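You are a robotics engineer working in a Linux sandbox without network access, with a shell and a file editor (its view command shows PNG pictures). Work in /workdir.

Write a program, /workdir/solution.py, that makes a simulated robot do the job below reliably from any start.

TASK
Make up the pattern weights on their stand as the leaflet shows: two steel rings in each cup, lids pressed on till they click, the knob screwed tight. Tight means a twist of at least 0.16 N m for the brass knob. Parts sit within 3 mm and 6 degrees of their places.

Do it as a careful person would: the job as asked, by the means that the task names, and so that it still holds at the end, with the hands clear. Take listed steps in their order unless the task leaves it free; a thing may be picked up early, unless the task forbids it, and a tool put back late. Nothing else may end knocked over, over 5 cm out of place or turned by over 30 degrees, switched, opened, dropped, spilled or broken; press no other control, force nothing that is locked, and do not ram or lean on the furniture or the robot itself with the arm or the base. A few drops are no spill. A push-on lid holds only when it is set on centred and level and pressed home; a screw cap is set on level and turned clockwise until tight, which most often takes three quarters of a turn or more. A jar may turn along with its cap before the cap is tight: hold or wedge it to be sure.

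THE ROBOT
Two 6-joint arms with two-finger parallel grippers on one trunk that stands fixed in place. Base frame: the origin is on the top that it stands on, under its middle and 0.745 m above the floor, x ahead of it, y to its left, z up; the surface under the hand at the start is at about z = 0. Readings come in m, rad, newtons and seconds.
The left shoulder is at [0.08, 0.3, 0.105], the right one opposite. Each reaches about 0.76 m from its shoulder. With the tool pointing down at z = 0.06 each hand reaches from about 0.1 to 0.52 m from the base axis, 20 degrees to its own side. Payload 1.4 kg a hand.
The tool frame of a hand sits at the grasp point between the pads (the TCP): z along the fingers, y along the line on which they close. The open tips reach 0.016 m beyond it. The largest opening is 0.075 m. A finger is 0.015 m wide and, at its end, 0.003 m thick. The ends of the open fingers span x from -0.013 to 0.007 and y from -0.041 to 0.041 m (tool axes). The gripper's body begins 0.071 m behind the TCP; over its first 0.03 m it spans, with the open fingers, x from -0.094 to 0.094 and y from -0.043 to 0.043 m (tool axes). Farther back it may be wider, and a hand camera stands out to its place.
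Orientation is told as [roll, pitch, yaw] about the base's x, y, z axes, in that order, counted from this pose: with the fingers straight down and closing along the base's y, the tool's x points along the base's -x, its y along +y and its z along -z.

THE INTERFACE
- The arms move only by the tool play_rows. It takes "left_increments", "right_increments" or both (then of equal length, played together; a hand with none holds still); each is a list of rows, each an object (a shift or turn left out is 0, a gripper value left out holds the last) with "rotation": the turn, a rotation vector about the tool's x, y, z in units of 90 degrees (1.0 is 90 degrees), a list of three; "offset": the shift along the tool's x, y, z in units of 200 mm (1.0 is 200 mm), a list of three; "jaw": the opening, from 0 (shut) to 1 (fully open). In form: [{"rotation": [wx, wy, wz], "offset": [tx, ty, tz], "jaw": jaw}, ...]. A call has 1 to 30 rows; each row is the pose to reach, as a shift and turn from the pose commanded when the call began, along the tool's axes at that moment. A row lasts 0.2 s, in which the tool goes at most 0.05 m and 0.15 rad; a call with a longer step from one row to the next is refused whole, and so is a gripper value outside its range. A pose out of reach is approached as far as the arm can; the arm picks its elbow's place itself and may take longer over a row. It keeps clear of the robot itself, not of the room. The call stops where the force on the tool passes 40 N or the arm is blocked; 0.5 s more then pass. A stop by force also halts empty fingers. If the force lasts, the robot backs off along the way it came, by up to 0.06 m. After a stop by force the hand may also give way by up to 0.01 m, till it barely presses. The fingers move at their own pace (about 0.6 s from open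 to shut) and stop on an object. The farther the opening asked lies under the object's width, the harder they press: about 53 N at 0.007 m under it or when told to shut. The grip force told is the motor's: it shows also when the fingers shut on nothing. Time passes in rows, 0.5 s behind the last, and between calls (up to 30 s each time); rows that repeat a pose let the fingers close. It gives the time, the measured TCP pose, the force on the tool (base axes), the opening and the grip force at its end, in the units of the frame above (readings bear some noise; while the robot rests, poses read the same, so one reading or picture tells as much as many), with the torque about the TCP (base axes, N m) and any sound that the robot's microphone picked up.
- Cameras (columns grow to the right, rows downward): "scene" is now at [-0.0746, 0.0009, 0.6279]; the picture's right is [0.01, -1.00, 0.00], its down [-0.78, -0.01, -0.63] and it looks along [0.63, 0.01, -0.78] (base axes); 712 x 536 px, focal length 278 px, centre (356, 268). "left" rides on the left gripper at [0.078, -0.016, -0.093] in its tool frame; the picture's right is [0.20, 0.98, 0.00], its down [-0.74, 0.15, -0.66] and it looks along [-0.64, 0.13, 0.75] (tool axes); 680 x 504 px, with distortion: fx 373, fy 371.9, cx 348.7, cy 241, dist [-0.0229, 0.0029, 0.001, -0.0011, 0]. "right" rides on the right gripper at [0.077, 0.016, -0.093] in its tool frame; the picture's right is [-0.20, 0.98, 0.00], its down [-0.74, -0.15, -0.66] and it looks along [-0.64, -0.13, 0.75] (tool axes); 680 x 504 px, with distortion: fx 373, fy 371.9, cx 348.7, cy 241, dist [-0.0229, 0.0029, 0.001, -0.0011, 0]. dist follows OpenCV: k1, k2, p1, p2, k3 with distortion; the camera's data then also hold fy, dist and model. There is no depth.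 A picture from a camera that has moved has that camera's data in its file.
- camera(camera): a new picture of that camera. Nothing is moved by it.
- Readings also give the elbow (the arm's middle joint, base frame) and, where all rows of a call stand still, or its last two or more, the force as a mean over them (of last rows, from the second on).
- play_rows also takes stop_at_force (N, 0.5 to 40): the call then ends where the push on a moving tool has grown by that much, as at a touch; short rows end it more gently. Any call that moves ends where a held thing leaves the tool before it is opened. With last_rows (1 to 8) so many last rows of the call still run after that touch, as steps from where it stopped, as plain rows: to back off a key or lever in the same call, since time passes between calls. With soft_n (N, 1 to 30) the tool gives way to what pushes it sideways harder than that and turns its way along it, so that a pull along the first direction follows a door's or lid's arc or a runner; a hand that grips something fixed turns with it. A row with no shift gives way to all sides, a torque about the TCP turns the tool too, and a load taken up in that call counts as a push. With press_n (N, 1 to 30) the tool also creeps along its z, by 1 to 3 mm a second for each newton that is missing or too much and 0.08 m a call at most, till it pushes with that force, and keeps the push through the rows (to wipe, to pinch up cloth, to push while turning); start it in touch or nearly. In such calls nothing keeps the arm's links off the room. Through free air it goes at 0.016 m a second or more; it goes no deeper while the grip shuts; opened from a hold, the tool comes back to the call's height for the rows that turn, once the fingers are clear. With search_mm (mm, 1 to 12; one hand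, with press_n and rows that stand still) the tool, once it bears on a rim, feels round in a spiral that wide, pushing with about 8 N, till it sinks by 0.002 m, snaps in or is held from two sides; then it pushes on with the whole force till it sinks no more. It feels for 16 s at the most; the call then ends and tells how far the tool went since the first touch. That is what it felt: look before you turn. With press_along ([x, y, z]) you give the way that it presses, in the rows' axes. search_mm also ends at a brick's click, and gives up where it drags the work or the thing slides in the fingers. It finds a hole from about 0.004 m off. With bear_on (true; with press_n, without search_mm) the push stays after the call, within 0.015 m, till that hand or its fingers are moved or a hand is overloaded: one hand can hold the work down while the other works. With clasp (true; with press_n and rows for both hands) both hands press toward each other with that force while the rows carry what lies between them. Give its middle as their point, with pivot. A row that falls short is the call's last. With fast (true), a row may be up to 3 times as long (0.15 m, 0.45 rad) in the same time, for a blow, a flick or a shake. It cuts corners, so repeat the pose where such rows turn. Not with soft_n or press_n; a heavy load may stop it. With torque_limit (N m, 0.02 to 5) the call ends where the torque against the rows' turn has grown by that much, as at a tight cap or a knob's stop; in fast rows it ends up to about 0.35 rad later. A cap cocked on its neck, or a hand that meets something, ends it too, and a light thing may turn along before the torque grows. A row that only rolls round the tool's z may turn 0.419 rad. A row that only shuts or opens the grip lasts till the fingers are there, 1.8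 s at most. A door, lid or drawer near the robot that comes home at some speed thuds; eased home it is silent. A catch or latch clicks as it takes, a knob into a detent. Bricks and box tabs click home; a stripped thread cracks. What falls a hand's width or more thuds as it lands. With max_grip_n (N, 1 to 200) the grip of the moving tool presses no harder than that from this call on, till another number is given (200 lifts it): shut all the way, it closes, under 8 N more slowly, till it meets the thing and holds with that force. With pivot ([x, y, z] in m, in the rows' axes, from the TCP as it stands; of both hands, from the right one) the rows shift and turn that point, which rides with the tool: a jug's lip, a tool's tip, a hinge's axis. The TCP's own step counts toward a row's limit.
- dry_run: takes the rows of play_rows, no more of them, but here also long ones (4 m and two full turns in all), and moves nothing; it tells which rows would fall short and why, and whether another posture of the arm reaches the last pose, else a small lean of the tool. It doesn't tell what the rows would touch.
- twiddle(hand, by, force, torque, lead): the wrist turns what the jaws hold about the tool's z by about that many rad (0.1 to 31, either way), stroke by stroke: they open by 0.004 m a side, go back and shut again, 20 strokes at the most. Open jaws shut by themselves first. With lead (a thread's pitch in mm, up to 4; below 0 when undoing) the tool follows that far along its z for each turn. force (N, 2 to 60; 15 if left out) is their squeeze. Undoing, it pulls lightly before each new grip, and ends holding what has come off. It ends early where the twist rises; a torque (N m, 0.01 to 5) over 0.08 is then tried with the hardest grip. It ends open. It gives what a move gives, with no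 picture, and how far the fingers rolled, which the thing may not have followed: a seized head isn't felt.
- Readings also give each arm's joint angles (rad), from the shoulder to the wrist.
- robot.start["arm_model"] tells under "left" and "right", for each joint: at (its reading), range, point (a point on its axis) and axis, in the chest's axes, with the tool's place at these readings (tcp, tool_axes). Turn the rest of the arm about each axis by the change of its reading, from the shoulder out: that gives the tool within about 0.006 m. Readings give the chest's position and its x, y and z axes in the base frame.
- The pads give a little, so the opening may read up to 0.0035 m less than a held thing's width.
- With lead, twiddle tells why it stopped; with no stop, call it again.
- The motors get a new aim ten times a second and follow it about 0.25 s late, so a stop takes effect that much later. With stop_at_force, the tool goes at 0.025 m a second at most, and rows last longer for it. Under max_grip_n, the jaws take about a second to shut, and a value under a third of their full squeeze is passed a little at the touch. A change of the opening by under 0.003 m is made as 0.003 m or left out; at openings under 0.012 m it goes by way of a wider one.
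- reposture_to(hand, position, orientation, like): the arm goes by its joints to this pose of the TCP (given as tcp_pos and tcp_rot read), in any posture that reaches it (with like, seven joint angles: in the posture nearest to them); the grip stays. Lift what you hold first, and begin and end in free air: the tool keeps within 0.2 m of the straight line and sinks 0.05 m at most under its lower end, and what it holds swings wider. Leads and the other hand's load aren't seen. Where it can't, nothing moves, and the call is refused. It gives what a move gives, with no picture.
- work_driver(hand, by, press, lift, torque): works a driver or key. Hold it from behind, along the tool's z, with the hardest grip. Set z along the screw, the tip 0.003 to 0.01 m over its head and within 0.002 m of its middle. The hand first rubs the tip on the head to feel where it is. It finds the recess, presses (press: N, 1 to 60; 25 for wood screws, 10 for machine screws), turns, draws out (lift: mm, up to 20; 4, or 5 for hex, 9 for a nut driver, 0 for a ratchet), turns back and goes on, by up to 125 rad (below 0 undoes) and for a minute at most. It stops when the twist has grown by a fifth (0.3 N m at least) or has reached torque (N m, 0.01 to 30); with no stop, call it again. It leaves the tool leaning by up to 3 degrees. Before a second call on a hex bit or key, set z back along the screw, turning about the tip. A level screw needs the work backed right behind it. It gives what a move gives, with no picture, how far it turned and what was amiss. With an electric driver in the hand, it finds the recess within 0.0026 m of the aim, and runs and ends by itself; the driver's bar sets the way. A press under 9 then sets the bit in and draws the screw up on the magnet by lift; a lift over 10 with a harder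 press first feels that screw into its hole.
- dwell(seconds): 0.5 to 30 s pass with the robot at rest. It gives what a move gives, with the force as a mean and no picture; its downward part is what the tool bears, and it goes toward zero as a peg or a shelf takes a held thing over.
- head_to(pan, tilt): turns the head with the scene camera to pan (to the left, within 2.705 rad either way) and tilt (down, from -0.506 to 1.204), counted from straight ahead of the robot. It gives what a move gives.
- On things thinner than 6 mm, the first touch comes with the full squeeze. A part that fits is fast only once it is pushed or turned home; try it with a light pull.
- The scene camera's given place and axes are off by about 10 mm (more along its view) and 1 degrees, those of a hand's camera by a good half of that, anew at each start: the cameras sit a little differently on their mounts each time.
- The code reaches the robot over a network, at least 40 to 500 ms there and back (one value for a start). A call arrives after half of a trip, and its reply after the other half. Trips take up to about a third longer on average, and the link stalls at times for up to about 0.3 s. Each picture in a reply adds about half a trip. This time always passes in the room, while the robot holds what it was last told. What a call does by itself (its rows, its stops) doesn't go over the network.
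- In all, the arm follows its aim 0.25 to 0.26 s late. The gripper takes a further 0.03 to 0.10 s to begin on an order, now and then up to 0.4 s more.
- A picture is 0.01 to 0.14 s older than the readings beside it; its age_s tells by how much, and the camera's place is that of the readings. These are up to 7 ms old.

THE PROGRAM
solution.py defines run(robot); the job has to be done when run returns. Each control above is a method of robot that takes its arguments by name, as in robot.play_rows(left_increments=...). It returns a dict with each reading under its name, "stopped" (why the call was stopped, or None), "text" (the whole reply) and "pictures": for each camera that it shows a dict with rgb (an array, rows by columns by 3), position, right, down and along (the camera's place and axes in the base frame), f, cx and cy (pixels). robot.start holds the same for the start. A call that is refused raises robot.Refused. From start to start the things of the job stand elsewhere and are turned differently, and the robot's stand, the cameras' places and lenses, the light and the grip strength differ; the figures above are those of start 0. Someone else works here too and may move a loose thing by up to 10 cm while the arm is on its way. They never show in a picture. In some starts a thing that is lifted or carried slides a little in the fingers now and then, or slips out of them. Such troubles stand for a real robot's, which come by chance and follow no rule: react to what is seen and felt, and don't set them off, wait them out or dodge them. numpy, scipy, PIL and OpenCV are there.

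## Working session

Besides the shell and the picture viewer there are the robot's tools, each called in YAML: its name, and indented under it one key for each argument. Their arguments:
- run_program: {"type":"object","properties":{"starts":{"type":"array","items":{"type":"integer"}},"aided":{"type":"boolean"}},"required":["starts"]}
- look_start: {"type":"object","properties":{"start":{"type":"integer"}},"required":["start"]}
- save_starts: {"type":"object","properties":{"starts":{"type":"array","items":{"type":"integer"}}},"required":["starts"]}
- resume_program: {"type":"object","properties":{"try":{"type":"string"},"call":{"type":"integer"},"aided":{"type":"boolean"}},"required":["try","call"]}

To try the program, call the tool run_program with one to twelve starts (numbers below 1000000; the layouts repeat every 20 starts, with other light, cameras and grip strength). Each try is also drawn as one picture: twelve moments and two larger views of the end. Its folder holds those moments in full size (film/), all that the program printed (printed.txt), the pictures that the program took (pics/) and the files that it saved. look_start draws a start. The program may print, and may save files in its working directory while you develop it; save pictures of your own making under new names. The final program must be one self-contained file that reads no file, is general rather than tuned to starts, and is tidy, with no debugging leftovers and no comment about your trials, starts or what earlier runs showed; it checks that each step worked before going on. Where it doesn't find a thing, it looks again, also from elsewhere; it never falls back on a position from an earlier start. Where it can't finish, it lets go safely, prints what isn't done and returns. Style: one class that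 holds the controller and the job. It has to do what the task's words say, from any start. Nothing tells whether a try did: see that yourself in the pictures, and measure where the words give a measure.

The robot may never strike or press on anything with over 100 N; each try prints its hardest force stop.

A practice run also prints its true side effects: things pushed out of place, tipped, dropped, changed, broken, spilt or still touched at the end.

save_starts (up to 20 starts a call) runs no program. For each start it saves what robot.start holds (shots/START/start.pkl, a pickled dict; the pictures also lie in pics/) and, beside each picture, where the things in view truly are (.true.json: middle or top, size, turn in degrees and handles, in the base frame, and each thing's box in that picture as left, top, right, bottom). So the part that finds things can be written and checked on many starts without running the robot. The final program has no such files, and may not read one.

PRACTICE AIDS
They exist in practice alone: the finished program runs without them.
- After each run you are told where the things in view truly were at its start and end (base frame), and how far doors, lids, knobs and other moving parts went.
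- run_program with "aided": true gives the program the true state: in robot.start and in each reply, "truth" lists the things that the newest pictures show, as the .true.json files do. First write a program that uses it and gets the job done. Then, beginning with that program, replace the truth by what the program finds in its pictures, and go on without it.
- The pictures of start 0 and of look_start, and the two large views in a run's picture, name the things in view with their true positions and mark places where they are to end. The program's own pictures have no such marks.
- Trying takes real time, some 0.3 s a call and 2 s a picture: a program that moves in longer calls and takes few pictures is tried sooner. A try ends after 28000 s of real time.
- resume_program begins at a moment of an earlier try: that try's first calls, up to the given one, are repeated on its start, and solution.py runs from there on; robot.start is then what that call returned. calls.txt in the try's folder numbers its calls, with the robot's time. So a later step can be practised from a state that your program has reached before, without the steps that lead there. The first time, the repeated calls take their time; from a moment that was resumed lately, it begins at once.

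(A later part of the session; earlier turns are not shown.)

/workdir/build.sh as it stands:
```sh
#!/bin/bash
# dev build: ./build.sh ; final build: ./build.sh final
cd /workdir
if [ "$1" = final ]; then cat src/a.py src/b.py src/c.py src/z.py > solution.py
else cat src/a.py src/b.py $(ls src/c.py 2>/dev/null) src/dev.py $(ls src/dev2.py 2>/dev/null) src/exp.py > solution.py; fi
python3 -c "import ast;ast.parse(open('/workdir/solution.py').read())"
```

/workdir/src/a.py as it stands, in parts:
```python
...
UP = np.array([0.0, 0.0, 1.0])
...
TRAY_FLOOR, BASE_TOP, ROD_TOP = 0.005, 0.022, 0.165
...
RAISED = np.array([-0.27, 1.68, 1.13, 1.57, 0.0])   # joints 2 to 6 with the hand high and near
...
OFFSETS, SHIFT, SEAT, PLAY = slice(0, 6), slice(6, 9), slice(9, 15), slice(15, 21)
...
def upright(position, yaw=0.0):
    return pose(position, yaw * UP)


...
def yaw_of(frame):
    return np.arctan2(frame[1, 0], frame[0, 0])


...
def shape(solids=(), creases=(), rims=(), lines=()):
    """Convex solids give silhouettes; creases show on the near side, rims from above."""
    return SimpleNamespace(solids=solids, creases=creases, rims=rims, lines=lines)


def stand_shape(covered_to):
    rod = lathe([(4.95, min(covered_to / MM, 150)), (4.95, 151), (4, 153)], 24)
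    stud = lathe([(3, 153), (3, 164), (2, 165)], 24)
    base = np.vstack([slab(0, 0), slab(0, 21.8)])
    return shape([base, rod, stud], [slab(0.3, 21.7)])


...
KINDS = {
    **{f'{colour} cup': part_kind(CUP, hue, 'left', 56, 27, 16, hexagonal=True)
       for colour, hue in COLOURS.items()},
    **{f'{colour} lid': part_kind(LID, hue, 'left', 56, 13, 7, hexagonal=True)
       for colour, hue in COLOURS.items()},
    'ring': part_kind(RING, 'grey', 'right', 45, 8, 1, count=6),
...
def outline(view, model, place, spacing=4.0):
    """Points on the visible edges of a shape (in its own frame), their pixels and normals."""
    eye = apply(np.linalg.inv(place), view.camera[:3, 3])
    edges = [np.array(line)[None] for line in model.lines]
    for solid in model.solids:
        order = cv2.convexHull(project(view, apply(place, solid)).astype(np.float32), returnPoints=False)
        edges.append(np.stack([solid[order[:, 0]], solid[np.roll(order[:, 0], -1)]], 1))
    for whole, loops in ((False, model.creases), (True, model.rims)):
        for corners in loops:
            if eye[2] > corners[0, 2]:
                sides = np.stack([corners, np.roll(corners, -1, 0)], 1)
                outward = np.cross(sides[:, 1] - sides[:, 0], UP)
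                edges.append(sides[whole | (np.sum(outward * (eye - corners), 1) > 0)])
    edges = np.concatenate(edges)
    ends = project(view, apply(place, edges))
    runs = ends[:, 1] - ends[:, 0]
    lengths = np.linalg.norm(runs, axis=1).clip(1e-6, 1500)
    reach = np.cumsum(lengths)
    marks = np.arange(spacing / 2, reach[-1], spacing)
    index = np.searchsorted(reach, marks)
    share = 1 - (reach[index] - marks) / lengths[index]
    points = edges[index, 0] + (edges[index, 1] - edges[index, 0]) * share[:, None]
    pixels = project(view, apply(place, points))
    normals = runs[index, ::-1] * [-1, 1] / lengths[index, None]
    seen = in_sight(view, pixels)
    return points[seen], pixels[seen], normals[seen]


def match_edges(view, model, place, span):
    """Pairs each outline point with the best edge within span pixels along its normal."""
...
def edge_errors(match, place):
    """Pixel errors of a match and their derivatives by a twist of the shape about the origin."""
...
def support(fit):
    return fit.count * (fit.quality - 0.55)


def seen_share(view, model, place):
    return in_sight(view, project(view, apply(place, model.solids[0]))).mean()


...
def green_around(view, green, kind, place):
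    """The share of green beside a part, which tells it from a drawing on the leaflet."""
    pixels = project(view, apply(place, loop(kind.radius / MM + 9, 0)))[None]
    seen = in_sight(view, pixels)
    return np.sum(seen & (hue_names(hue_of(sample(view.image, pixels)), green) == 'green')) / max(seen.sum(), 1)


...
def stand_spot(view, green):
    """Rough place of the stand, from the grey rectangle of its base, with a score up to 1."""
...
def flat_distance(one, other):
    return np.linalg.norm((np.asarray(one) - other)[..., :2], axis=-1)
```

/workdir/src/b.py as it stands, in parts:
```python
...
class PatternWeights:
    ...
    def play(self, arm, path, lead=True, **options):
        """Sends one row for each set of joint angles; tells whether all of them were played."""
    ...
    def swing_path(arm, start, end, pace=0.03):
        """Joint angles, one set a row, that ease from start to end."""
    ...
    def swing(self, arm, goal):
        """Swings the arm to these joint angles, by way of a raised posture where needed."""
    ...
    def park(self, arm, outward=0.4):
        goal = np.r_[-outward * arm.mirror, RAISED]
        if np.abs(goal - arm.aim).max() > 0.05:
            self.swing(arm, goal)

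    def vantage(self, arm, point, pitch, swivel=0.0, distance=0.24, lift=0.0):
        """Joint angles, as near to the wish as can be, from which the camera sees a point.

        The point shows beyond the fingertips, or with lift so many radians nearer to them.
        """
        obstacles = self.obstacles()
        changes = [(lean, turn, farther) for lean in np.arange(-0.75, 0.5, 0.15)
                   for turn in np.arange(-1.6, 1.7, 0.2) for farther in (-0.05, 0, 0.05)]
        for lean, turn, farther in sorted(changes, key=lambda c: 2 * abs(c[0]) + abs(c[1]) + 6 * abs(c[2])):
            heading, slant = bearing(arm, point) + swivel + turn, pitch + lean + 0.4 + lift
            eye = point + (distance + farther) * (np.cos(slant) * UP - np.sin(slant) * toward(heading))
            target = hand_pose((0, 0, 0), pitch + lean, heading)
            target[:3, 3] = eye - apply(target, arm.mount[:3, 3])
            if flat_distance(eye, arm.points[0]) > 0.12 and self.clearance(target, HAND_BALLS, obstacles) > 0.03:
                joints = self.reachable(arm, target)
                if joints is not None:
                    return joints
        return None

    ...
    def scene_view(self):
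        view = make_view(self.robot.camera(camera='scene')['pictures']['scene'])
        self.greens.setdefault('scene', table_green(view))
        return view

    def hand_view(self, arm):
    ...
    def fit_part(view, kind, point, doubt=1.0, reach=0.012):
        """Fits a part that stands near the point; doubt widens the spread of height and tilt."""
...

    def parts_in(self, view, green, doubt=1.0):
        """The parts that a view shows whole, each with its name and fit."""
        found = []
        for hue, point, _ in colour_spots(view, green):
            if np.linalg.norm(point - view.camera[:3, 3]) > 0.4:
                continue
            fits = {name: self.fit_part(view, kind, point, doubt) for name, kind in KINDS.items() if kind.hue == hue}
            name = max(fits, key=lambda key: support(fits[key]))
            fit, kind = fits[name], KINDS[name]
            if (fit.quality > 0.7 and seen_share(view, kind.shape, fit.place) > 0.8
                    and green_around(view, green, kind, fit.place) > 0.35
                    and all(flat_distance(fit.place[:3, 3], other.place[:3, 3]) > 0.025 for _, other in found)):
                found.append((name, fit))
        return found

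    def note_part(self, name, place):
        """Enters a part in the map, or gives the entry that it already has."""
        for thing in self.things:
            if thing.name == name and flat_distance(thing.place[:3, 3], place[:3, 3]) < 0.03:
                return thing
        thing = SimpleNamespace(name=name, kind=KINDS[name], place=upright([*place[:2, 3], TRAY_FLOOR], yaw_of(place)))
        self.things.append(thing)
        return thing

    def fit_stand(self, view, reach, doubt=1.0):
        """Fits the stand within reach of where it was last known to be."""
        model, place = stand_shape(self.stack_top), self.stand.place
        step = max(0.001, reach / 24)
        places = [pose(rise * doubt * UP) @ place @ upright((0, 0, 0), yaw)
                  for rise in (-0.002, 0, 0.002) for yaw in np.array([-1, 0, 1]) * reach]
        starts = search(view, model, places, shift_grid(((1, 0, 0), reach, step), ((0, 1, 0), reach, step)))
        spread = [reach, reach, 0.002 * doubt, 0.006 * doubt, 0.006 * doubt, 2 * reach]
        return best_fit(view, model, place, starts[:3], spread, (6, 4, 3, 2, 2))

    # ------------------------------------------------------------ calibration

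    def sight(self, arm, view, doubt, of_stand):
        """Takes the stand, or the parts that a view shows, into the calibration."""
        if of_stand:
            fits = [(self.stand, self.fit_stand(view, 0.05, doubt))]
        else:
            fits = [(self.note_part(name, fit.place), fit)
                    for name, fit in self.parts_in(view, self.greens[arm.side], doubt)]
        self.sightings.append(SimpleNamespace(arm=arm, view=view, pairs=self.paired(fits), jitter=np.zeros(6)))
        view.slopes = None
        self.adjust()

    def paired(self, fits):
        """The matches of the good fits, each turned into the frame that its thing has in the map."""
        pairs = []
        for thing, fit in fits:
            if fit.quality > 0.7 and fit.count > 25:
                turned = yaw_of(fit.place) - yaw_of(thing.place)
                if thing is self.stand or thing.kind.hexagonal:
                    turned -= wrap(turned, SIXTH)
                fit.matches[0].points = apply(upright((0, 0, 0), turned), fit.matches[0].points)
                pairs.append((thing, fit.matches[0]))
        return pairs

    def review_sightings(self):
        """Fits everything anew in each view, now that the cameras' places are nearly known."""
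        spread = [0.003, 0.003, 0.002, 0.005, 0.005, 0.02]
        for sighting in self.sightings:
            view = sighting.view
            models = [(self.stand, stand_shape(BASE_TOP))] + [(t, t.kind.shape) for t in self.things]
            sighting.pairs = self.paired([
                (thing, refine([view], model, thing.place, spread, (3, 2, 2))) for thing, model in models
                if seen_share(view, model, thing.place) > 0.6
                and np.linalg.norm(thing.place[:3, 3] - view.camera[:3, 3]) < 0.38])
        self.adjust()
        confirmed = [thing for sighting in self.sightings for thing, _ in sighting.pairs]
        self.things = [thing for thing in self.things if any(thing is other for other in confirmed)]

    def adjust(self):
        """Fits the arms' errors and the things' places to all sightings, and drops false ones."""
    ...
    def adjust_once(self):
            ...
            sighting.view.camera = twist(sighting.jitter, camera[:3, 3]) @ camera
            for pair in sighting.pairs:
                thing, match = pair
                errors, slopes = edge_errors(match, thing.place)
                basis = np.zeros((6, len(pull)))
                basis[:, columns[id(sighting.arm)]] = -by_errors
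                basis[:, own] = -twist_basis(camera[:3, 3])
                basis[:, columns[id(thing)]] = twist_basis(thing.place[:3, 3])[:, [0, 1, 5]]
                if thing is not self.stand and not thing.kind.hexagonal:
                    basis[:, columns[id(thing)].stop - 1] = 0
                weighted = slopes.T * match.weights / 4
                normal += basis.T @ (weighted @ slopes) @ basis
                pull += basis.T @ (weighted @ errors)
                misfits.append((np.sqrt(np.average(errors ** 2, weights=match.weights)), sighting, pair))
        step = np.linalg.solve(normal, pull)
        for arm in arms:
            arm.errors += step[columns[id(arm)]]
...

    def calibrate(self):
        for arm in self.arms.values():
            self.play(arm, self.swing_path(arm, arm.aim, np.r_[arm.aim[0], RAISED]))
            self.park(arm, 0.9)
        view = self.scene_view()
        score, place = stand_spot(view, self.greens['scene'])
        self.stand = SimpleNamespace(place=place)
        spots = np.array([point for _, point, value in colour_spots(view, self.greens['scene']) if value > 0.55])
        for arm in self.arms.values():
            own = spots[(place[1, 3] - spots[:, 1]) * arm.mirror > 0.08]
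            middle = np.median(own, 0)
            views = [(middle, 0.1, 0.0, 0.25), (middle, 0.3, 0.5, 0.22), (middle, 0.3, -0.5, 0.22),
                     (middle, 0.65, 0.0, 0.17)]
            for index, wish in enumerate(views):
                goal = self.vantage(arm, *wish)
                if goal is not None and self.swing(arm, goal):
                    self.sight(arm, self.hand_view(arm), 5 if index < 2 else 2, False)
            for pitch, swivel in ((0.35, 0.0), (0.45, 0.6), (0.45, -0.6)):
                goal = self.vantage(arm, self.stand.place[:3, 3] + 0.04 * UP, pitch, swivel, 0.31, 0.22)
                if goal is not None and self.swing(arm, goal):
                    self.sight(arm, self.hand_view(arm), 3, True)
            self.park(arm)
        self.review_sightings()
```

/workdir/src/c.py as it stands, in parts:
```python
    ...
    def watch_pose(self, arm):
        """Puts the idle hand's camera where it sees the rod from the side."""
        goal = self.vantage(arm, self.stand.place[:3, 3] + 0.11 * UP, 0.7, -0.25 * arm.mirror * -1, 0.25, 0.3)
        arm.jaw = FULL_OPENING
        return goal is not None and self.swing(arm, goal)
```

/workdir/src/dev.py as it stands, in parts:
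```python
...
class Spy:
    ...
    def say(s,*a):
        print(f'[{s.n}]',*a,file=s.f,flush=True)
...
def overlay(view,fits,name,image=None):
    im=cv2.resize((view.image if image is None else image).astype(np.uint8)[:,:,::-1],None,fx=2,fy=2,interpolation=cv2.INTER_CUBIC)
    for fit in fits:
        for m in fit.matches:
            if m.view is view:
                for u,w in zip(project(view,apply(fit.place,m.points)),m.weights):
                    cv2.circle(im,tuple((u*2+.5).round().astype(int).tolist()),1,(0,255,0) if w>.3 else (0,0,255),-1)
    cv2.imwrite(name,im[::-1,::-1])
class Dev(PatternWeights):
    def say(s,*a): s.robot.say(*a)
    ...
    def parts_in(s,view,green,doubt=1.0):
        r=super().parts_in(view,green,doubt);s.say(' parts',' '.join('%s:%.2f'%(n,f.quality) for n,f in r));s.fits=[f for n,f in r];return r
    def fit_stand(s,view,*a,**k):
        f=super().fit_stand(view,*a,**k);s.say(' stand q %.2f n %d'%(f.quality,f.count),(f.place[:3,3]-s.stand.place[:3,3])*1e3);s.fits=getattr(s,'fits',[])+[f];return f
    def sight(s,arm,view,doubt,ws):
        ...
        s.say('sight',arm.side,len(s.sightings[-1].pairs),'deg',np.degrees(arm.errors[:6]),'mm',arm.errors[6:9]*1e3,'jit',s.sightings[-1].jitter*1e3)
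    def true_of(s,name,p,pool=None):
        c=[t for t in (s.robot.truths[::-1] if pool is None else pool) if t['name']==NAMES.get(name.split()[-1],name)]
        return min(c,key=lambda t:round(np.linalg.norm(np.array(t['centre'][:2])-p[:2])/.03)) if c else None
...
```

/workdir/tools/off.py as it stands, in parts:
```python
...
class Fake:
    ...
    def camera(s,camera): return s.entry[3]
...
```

View /workdir/my/t.png

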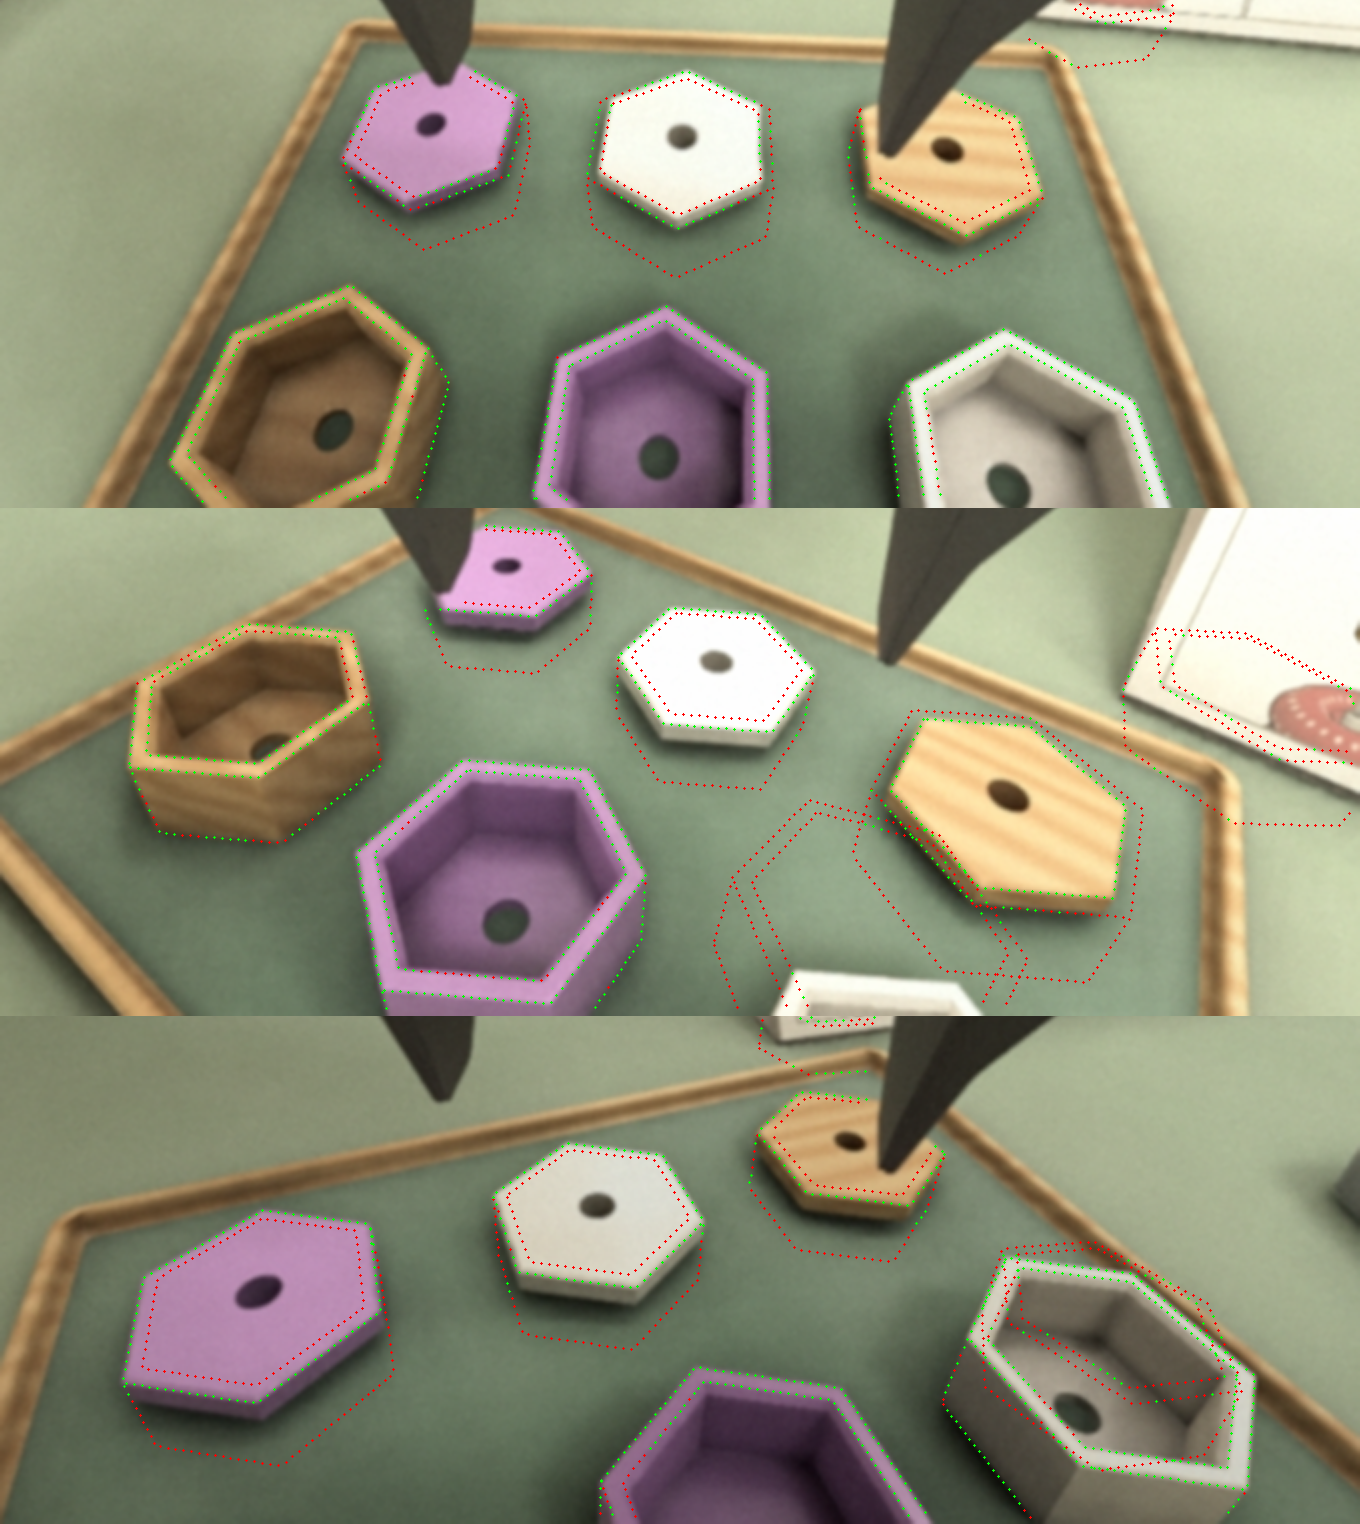

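```bash
cd /workdir && python3 - <<'E'
s=open('src/a.py').read()
s=s.replace("""def seen_share(""","""def shows_rims(view, model, place):
    \"\"\"Tells whether the holes and inner rims of a shape lie on edges, as far as they are in view.\"\"\"
    match = match_edges(view, shape(rims=model.rims), place, 2) if model.rims else None
    return match is None or np.mean((np.abs(edge_errors(match, place)[0]) < 1.3) & (match.weights > 0.3)) > 0.55


def seen_share(""",1)
s=s.replace("""    edges = np.concatenate(edges)
""","""    if not edges:
        return np.zeros((0, 3)), np.zeros((0, 2)), np.zeros((0, 2))
    edges = np.concatenate(edges)
""")
open('src/a.py','w').write(s)
s=open('src/b.py').read()
a=s.index("    def parts_in");b=s.index("    def note_part")
s=s[:a]+'''    def parts_in(self, view, green, doubt=1.0):
        """The parts that a view shows clearly, each with its name and fit."""
        fits = [(name, self.fit_part(view, kind, point, doubt))
                for hue, point, _ in colour_spots(view, green) for name, kind in KINDS.items()
                if kind.hue == hue and np.linalg.norm(point - view.camera[:3, 3]) < 0.4]
        taken, found = [], []
        for name, fit in sorted(fits, key=lambda entry: -support(entry[1])):
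            kind = KINDS[name]
            if (fit.quality < 0.7 or not shows_rims(view, kind.shape, fit.place)
                    or any(flat_distance(fit.place[:3, 3], point) < 0.03 for point in taken)):
                continue
            taken.append(fit.place[:3, 3])
            if seen_share(view, kind.shape, fit.place) > 0.5 and green_around(view, green, kind, fit.place) > 0.3:
                found.append((name, fit))
        return found

'''+s[b:]
s=s.replace('''    def fit_stand(self, view, reach, doubt=1.0):
        """Fits the stand within reach of where it was last known to be."""
        model, place = stand_shape(self.stack_top), self.stand.place
''','''    def fit_stand(self, view, reach, doubt=1.0, place=None):
        """Fits the stand within reach of a place, by default where it was last known to be."""
        model, place = stand_shape(self.stack_top), self.stand.place if place is None else place
''')
a=s.index("    # ------------------------------------------------------------ calibration");b=s.index("    def paired")
s=s[:a]+'''    def spot_stand(self):
        """Finds the stand roughly, with the scene camera and the arms out of its way."""
        for arm in self.arms.values():
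            self.park(arm, 0.9)
        view = self.scene_view()
        score, place = stand_spot(view, self.greens['scene'])
        if score < 0.4:
            raise RuntimeError('the stand is not to be seen')
        self.stand = SimpleNamespace(place=place)
        return view

    def view_stand(self, arm, pitch, swivel, doubt):
        """A view of the whole stand and its fit; a stand that was moved is sought anew."""
        for _ in range(3):
            goal = self.vantage(arm, self.stand.place[:3, 3] + 0.04 * UP, pitch, swivel, 0.33, 0.2, wary=True)
            if goal is not None and self.swing(arm, goal):
                view = self.hand_view(arm)
                fit = self.fit_stand(view, 0.05, doubt)
                if fit.quality > 0.68:
                    return view, fit
            self.spot_stand()
            swivel += 0.15
        raise RuntimeError('the stand could not be measured')

    # ------------------------------------------------------------ calibration

    def sight(self, arm, view, fits):
        """Takes a view, with the things that were fitted in it, into the calibration."""
        self.sightings.append(SimpleNamespace(arm=arm, view=view, pairs=self.paired(fits), jitter=np.zeros(6)))
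        view.slopes = None
        self.adjust()

'''+s[b:]
s=s.replace("            if fit.quality > 0.7 and fit.count > 25:","            if fit.quality > 0.68 and fit.count > 25:")
s=s.replace("if thing is self.stand or thing.kind.hexagonal:","if thing.kind is None or thing.kind.hexagonal:")
s=s.replace("if thing is not self.stand and not thing.kind.hexagonal:","if thing.kind and not thing.kind.hexagonal:")
s=s.replace("SimpleNamespace(place=place)","SimpleNamespace(kind=None, place=place)")
s=s.replace("""            models = [(self.stand, stand_shape(BASE_TOP))] + [(t, t.kind.shape) for t in self.things]
""","""            models = [(thing, stand_shape(BASE_TOP)) for thing, _ in sighting.pairs if thing.kind is None]
            models += [(thing, thing.kind.shape) for thing in self.things]
""")
s=s.replace("if seen_share(view, model, thing.place) > 0.6\n","if seen_share(view, model, thing.place) > 0.5\n").replace("view.camera[:3, 3]) < 0.38])","view.camera[:3, 3]) < 0.42])")
a=s.index("    def calibrate")
s=s[:a]+'''    def calibrate(self):
        """Learns the errors of each arm from views of its tray and of the stand, and maps the parts."""
        for arm in self.arms.values():
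            self.play(arm, self.swing_path(arm, arm.aim, np.r_[arm.aim[0], RAISED]))
        spots = colour_spots(self.spot_stand(), self.greens['scene'])
        spots = np.array([point for _, point, score in spots if score > 0.55])
        for arm in self.arms.values():
            middle = np.median(spots[(self.stand.place[1, 3] - spots[:, 1]) * arm.mirror > 0.08], 0)
            for pitch, swivel, distance, doubt in ((0.0, 0.0, 0.25, 5), (0.3, 0.5, 0.23, 5),
                                                   (0.3, -0.5, 0.23, 3), (0.65, 0.0, 0.19, 2)):
                goal = self.vantage(arm, middle, pitch, swivel, distance, 0.08)
                if goal is not None and self.swing(arm, goal):
                    view = self.hand_view(arm)
                    self.sight(arm, view, [(self.note_part(name, fit.place), fit)
                                           for name, fit in self.parts_in(view, self.greens[arm.side], doubt)])
            for index, (pitch, swivel) in enumerate(((0.35, 0.0), (0.5, 0.6), (0.5, -0.6))):
                view, fit = self.view_stand(arm, pitch, swivel, 2)
                if flat_distance(fit.place[:3, 3], self.stand.place[:3, 3]) > (0.01 if index else 0.025):
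                    self.stand = SimpleNamespace(kind=None, place=upright([*fit.place[:2, 3], 0], yaw_of(fit.place)))
                self.sight(arm, view, [(self.stand, fit)])
            self.park(arm)
        self.review_sightings()
'''
s=s.replace("distance=0.24, lift=0.0):","distance=0.24, lift=0.0, wary=False):")
s=s.replace("""        The point shows beyond the fingertips, or with lift so many radians nearer to them.
        \"\"\"
        obstacles = self.obstacles()
""","""        The point shows beyond the fingertips, or with lift so many radians nearer to them.
        A wary hand stays above the rod or well away from it, as the stand may have been moved.
        \"\"\"
        obstacles = self.obstacles()
""")
s=s.replace("""            if flat_distance(eye, arm.points[0]) > 0.12 and self""","""            if wary and target[2, 3] < ROD_TOP + 0.025 and flat_distance(target[:3, 3], point) < 0.155:
                continue
            if flat_distance(eye, arm.points[0]) > 0.12 and self""")
open('src/b.py','w').write(s)
s=open('src/c.py').read()
s=s.replace("goal = self.vantage(arm, self.stand.place[:3, 3] + 0.11 * UP, 0.7, -0.25 * arm.mirror * -1, 0.25, 0.3)","goal = self.vantage(arm, self.stand.place[:3, 3] + 0.14 * UP, 0.7, 0.0, 0.27, 0.2, wary=True)")
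open('src/c.py','w').write(s)
s=open('src/dev.py').read()
a=s.index("    def sight(");b=s.index("    def true_of")
s=s[:a]+'''    def sight(s,arm,view,fits):
        overlay(view,[f for t,f in fits],f'o{s.robot.n:03d}.jpg');super().sight(arm,view,fits)
        s.say('sight',arm.side,len(s.sightings[-1].pairs),'deg',np.degrees(arm.errors[:6]),'mm',arm.errors[6:9]*1e3,'jit',s.sightings[-1].jitter*1e3)
'''+s[b:]
s=s.replace(";s.fits=[f for n,f in r]","").replace(";s.fits=getattr(s,'fits',[])+[f]","")
open('src/dev.py','w').write(s)
E
./build.sh
```

```text
(no output)
```

run_program:
  starts: [17]
  aided: true

```text
start 17: the program ran to its end; ended at 169 s after 56 calls; force stops 0; side effects: weights cup white is still touched; weights stand is still touched; picture: runs/012_start17/film.png
truly, at the start (base frame, m): weight stand middle [0.338, 0.038, 0.083], turned -100.0 degrees; weight cup middle [0.267, 0.246, 0.018], turned -81.0 degrees; steel ring middle [0.271, -0.152, 0.009], turned -97.0 degrees; steel ring middle [0.366, -0.164, 0.009], turned -97.0 degrees; steel ring middle [0.263, -0.224, 0.009], turned -97.0 degrees; steel ring middle [0.357, -0.235, 0.009], turned -97.0 degrees; weight cup middle [0.252, 0.337, 0.018], turned -81.0 degrees; steel ring middle [0.254, -0.295, 0.009], turned -97.0 degrees; steel ring middle [0.348, -0.307, 0.009], turned -97.0 degrees; ring pincushion middle [0.34, -0.375, 0.018], turned -97.0 degrees; weight lid middle [0.35, 0.353, 0.012], turned -81.0 degrees; weight lid middle [0.366, 0.262, 0.012], turned -81.0 degrees; weight lid middle [0.335, 0.444, 0.012], turned -81.0 degrees; brass knob middle [0.246, -0.364, 0.015], turned -97.0 degrees; cup tray middle [0.301, 0.345, 0.007],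 turned -81.0 degrees; ring tray middle [0.308, -0.263, 0.007], turned -97.0 degrees
truly, at the end (base frame, m): weight stand middle [0.338, 0.038, 0.083], turned -100.0 degrees; weight cup middle [0.337, 0.038, 0.06], turned 141.0 degrees; steel ring middle [0.271, -0.152, 0.009], turned -97.0 degrees; steel ring middle [0.366, -0.164, 0.009], turned -97.0 degrees; weight cup middle [0.237, 0.427, 0.018], turned -81.0 degrees; steel ring middle [0.263, -0.224, 0.009], turned -97.0 degrees; steel ring middle [0.357, -0.235, 0.009], turned -97.0 degrees; weight cup middle [0.252, 0.337, 0.018], turned -81.0 degrees; steel ring middle [0.254, -0.295, 0.009], turned -97.0 degrees; steel ring middle [0.348, -0.307, 0.009], turned -97.0 degrees; ring pincushion middle [0.34, -0.375, 0.018], turned -97.0 degrees; weight lid middle [0.35, 0.353, 0.012], turned -81.0 degrees; weight lid middle [0.366, 0.262, 0.012], turned -81.0 degrees; weight lid middle [0.335, 0.444, 0.012], turned -81.0 degrees; brass knob middle [0.246, -0.364, 0.015], turned -97.0 degrees; pattern weight set leaflet middle [0.566, 0.048, 0.133], turned -86.0 degrees
```

```bash
cd /workdir && grep -v "parts\|sight\|mount" $(ls -d runs/* | tail -1)/log.txt | cut -c1-200
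```

```text
[15]  stand q 0.72 n 329 [-0.1  9.5 -0.5]
[17]  stand q 0.76 n 312 [-0.9  0.2 -2.1]
[19]  stand q 0.78 n 312 [-0.4  0.4 -0.1]
[30]  stand q 0.87 n 329 [-8.2  7.7  0.3]
[32]  stand q 0.80 n 285 [-1.2  0.1  0.7]
[34]  stand q 0.86 n 315 [ 2.   2.1 -0.1]
[35]   map wooden cup [230.4 428.5] [-6.6  1.5] 0.5
[35]   map white cup [260.9 246.2] [-6.1  0.2] 0.5
[35]   map purple cup [245.7 337.1] [-6.3  0.1] 0.4
[35]   map white lid [344.7 353.7] [-5.3  0.7] 0.4
[35]   map purple lid [329.9 444.9] [-5.1  0.9] 0.2
[35]   map wooden lid [359.7 262.7] [-6.3  0.7] 0.4
[35]   map ring [ 259.8 -225.7] [-3.2 -1.7] -22.0
[35]   map ring [ 267.3 -154.6] [-3.7 -2.6] -23.4
[35]   map ring [ 345.8 -307.7] [-2.2 -0.7] -24.3
[35]   map ring [ 252.  -297.2] [-2.  -2.2] -23.6
[35]   map ring [ 360.3 -165.3] [-5.7 -1.3] -22.8
[35]   map pincushion [ 338.7 -376.3] [-1.3 -1.3] -22.9
[35]   map knob [ 244.2 -365.8] [-1.8 -1.8] -22.9
[35]   map ring [ 353.1 -236.3] [-3.9 -1.3] -24.1
[35]   map weight stand [333.9  38.2] [-4.1  0.2] 0.7
[35] 6 [ 0.6  0.  -0.4 -0.3 -2.4 -1.7]
[35] 5 [-0.  -0.1  0.  -1.   0.2 -0.1]
[35] 4 [-0.5 -0.1  0.  -1.6  1.9  0.2]
[35] 5 [-0.1 -0.1 -0.  -1.5  0.5 -0. ]
[35] 2 [-0.   0.1  0.1  1.4 -0.7  1.1]
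[35] 4 [-0.   0.1  0.4  0.3 -2.   0. ]
[35] 1 [ 0.1  0.1 -0.1  0.7 -1.1  0.4]
[35] 7 [ 0.5  0.1  0.2  0.3 -3.2  0.6]
[35] 6 [-0.2  0.1  0.   1.8  1.2  0.9]
[35] 7 [-0.1  0.2 -0.1  2.  -0.2 -0.3]
[35] 7 [-0.3 -0.1  0.   0.1 -1.1 -1.3]
[35] 1 [ 0.1 -0.1 -0.  -1.6 -1.4 -1. ]
[35] 1 [ 0.1  0.  -0.  -0.7 -1.2 -0.7]
[35] 1 [-0.2 -0.1 -0.1 -2.2 -0.  -0.1]
[35] [ 0.6  0.3 -0.3  2.6  2.1 -1.2] [ 4.8 -1.5 -0.7  0.3  0.4  1.7 -3.  -6.7 10.   2.   1.   0.2  1.8  1.6  0.3]
[35] [ 0.3  0.2 -0.4  5.7  0.8 -0.9] [20.2 -0.5 -6.  -3.1 -1.2  0.5 -4.3 -2.5 13.   2.   1.   0.   0.9  1.5  0.2]
[43] take white cup True 0.0548 [-0.7  0.4 -0.1] [16.7  0.  27.2]
[49]  stand q 0.84 n 68 [-0.7 -2.   0.6]
[49]   view left q 0.79 d [ 1.6 -2.7 11.2] vs guess [ 2.1 -3.3 -0.1] tilt 1.1 dir [ 4.7 -8.8]
[50]  stand q 0.93 n 245 [1.  0.7 0.2]
[50]   view right q 0.87 d [ 1.9 -2.4 12. ] vs guess [ 4.3 -2.1  0.2] tilt 0.7 dir [6.2 7.8]
[50]   est [ 1.6 -2.7] truth (array([338.,  35., 191.]), 141.0, 2) (array([338.,  38.,  83.]), -100.0, 0)
[52]  stand q 0.80 n 70 [-0.1 -0.8  0.9]
[52]   view left q 0.80 d [-0.4 -0.9 10.7] vs guess [ 1.8 -3.5 -0. ] tilt 1.2 dir [ 4.6 -8.9]
[53]  stand q 0.92 n 245 [1.  0.7 0.1]
[53]   view right q 0.89 d [-1.  -1.9 12.4] vs guess [ 2.4 -4.8  0.8] tilt 2.1 dir [6.2 7.9]
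[53]   est [-0.3 -1.1] truth (array([336.,  38., 190.]), 141.0, 2) (array([338.,  38.,  83.]), -100.0, 0)
[54]   down 0.022 True [-0.2  0.3 -1.5] [1.8, -1.4, 0.7]
[55]   down 0.045 True [-0.2 -0.1 -1.2] [1.3, -0.6, 1.0]
[56]   ! play_rows {'stop_at_force': 10} stopped in row 7 (left hand): the force on the tool changed by as much as was asked; the commanded pose now lies on the row's line, as far along as the tool go
[56]   down 0.1446949008535096 False [ 0.1 -0.9 13.9] [0.3, 0.4, 0.1]
[56] end 168.9 83.86855149269104
```

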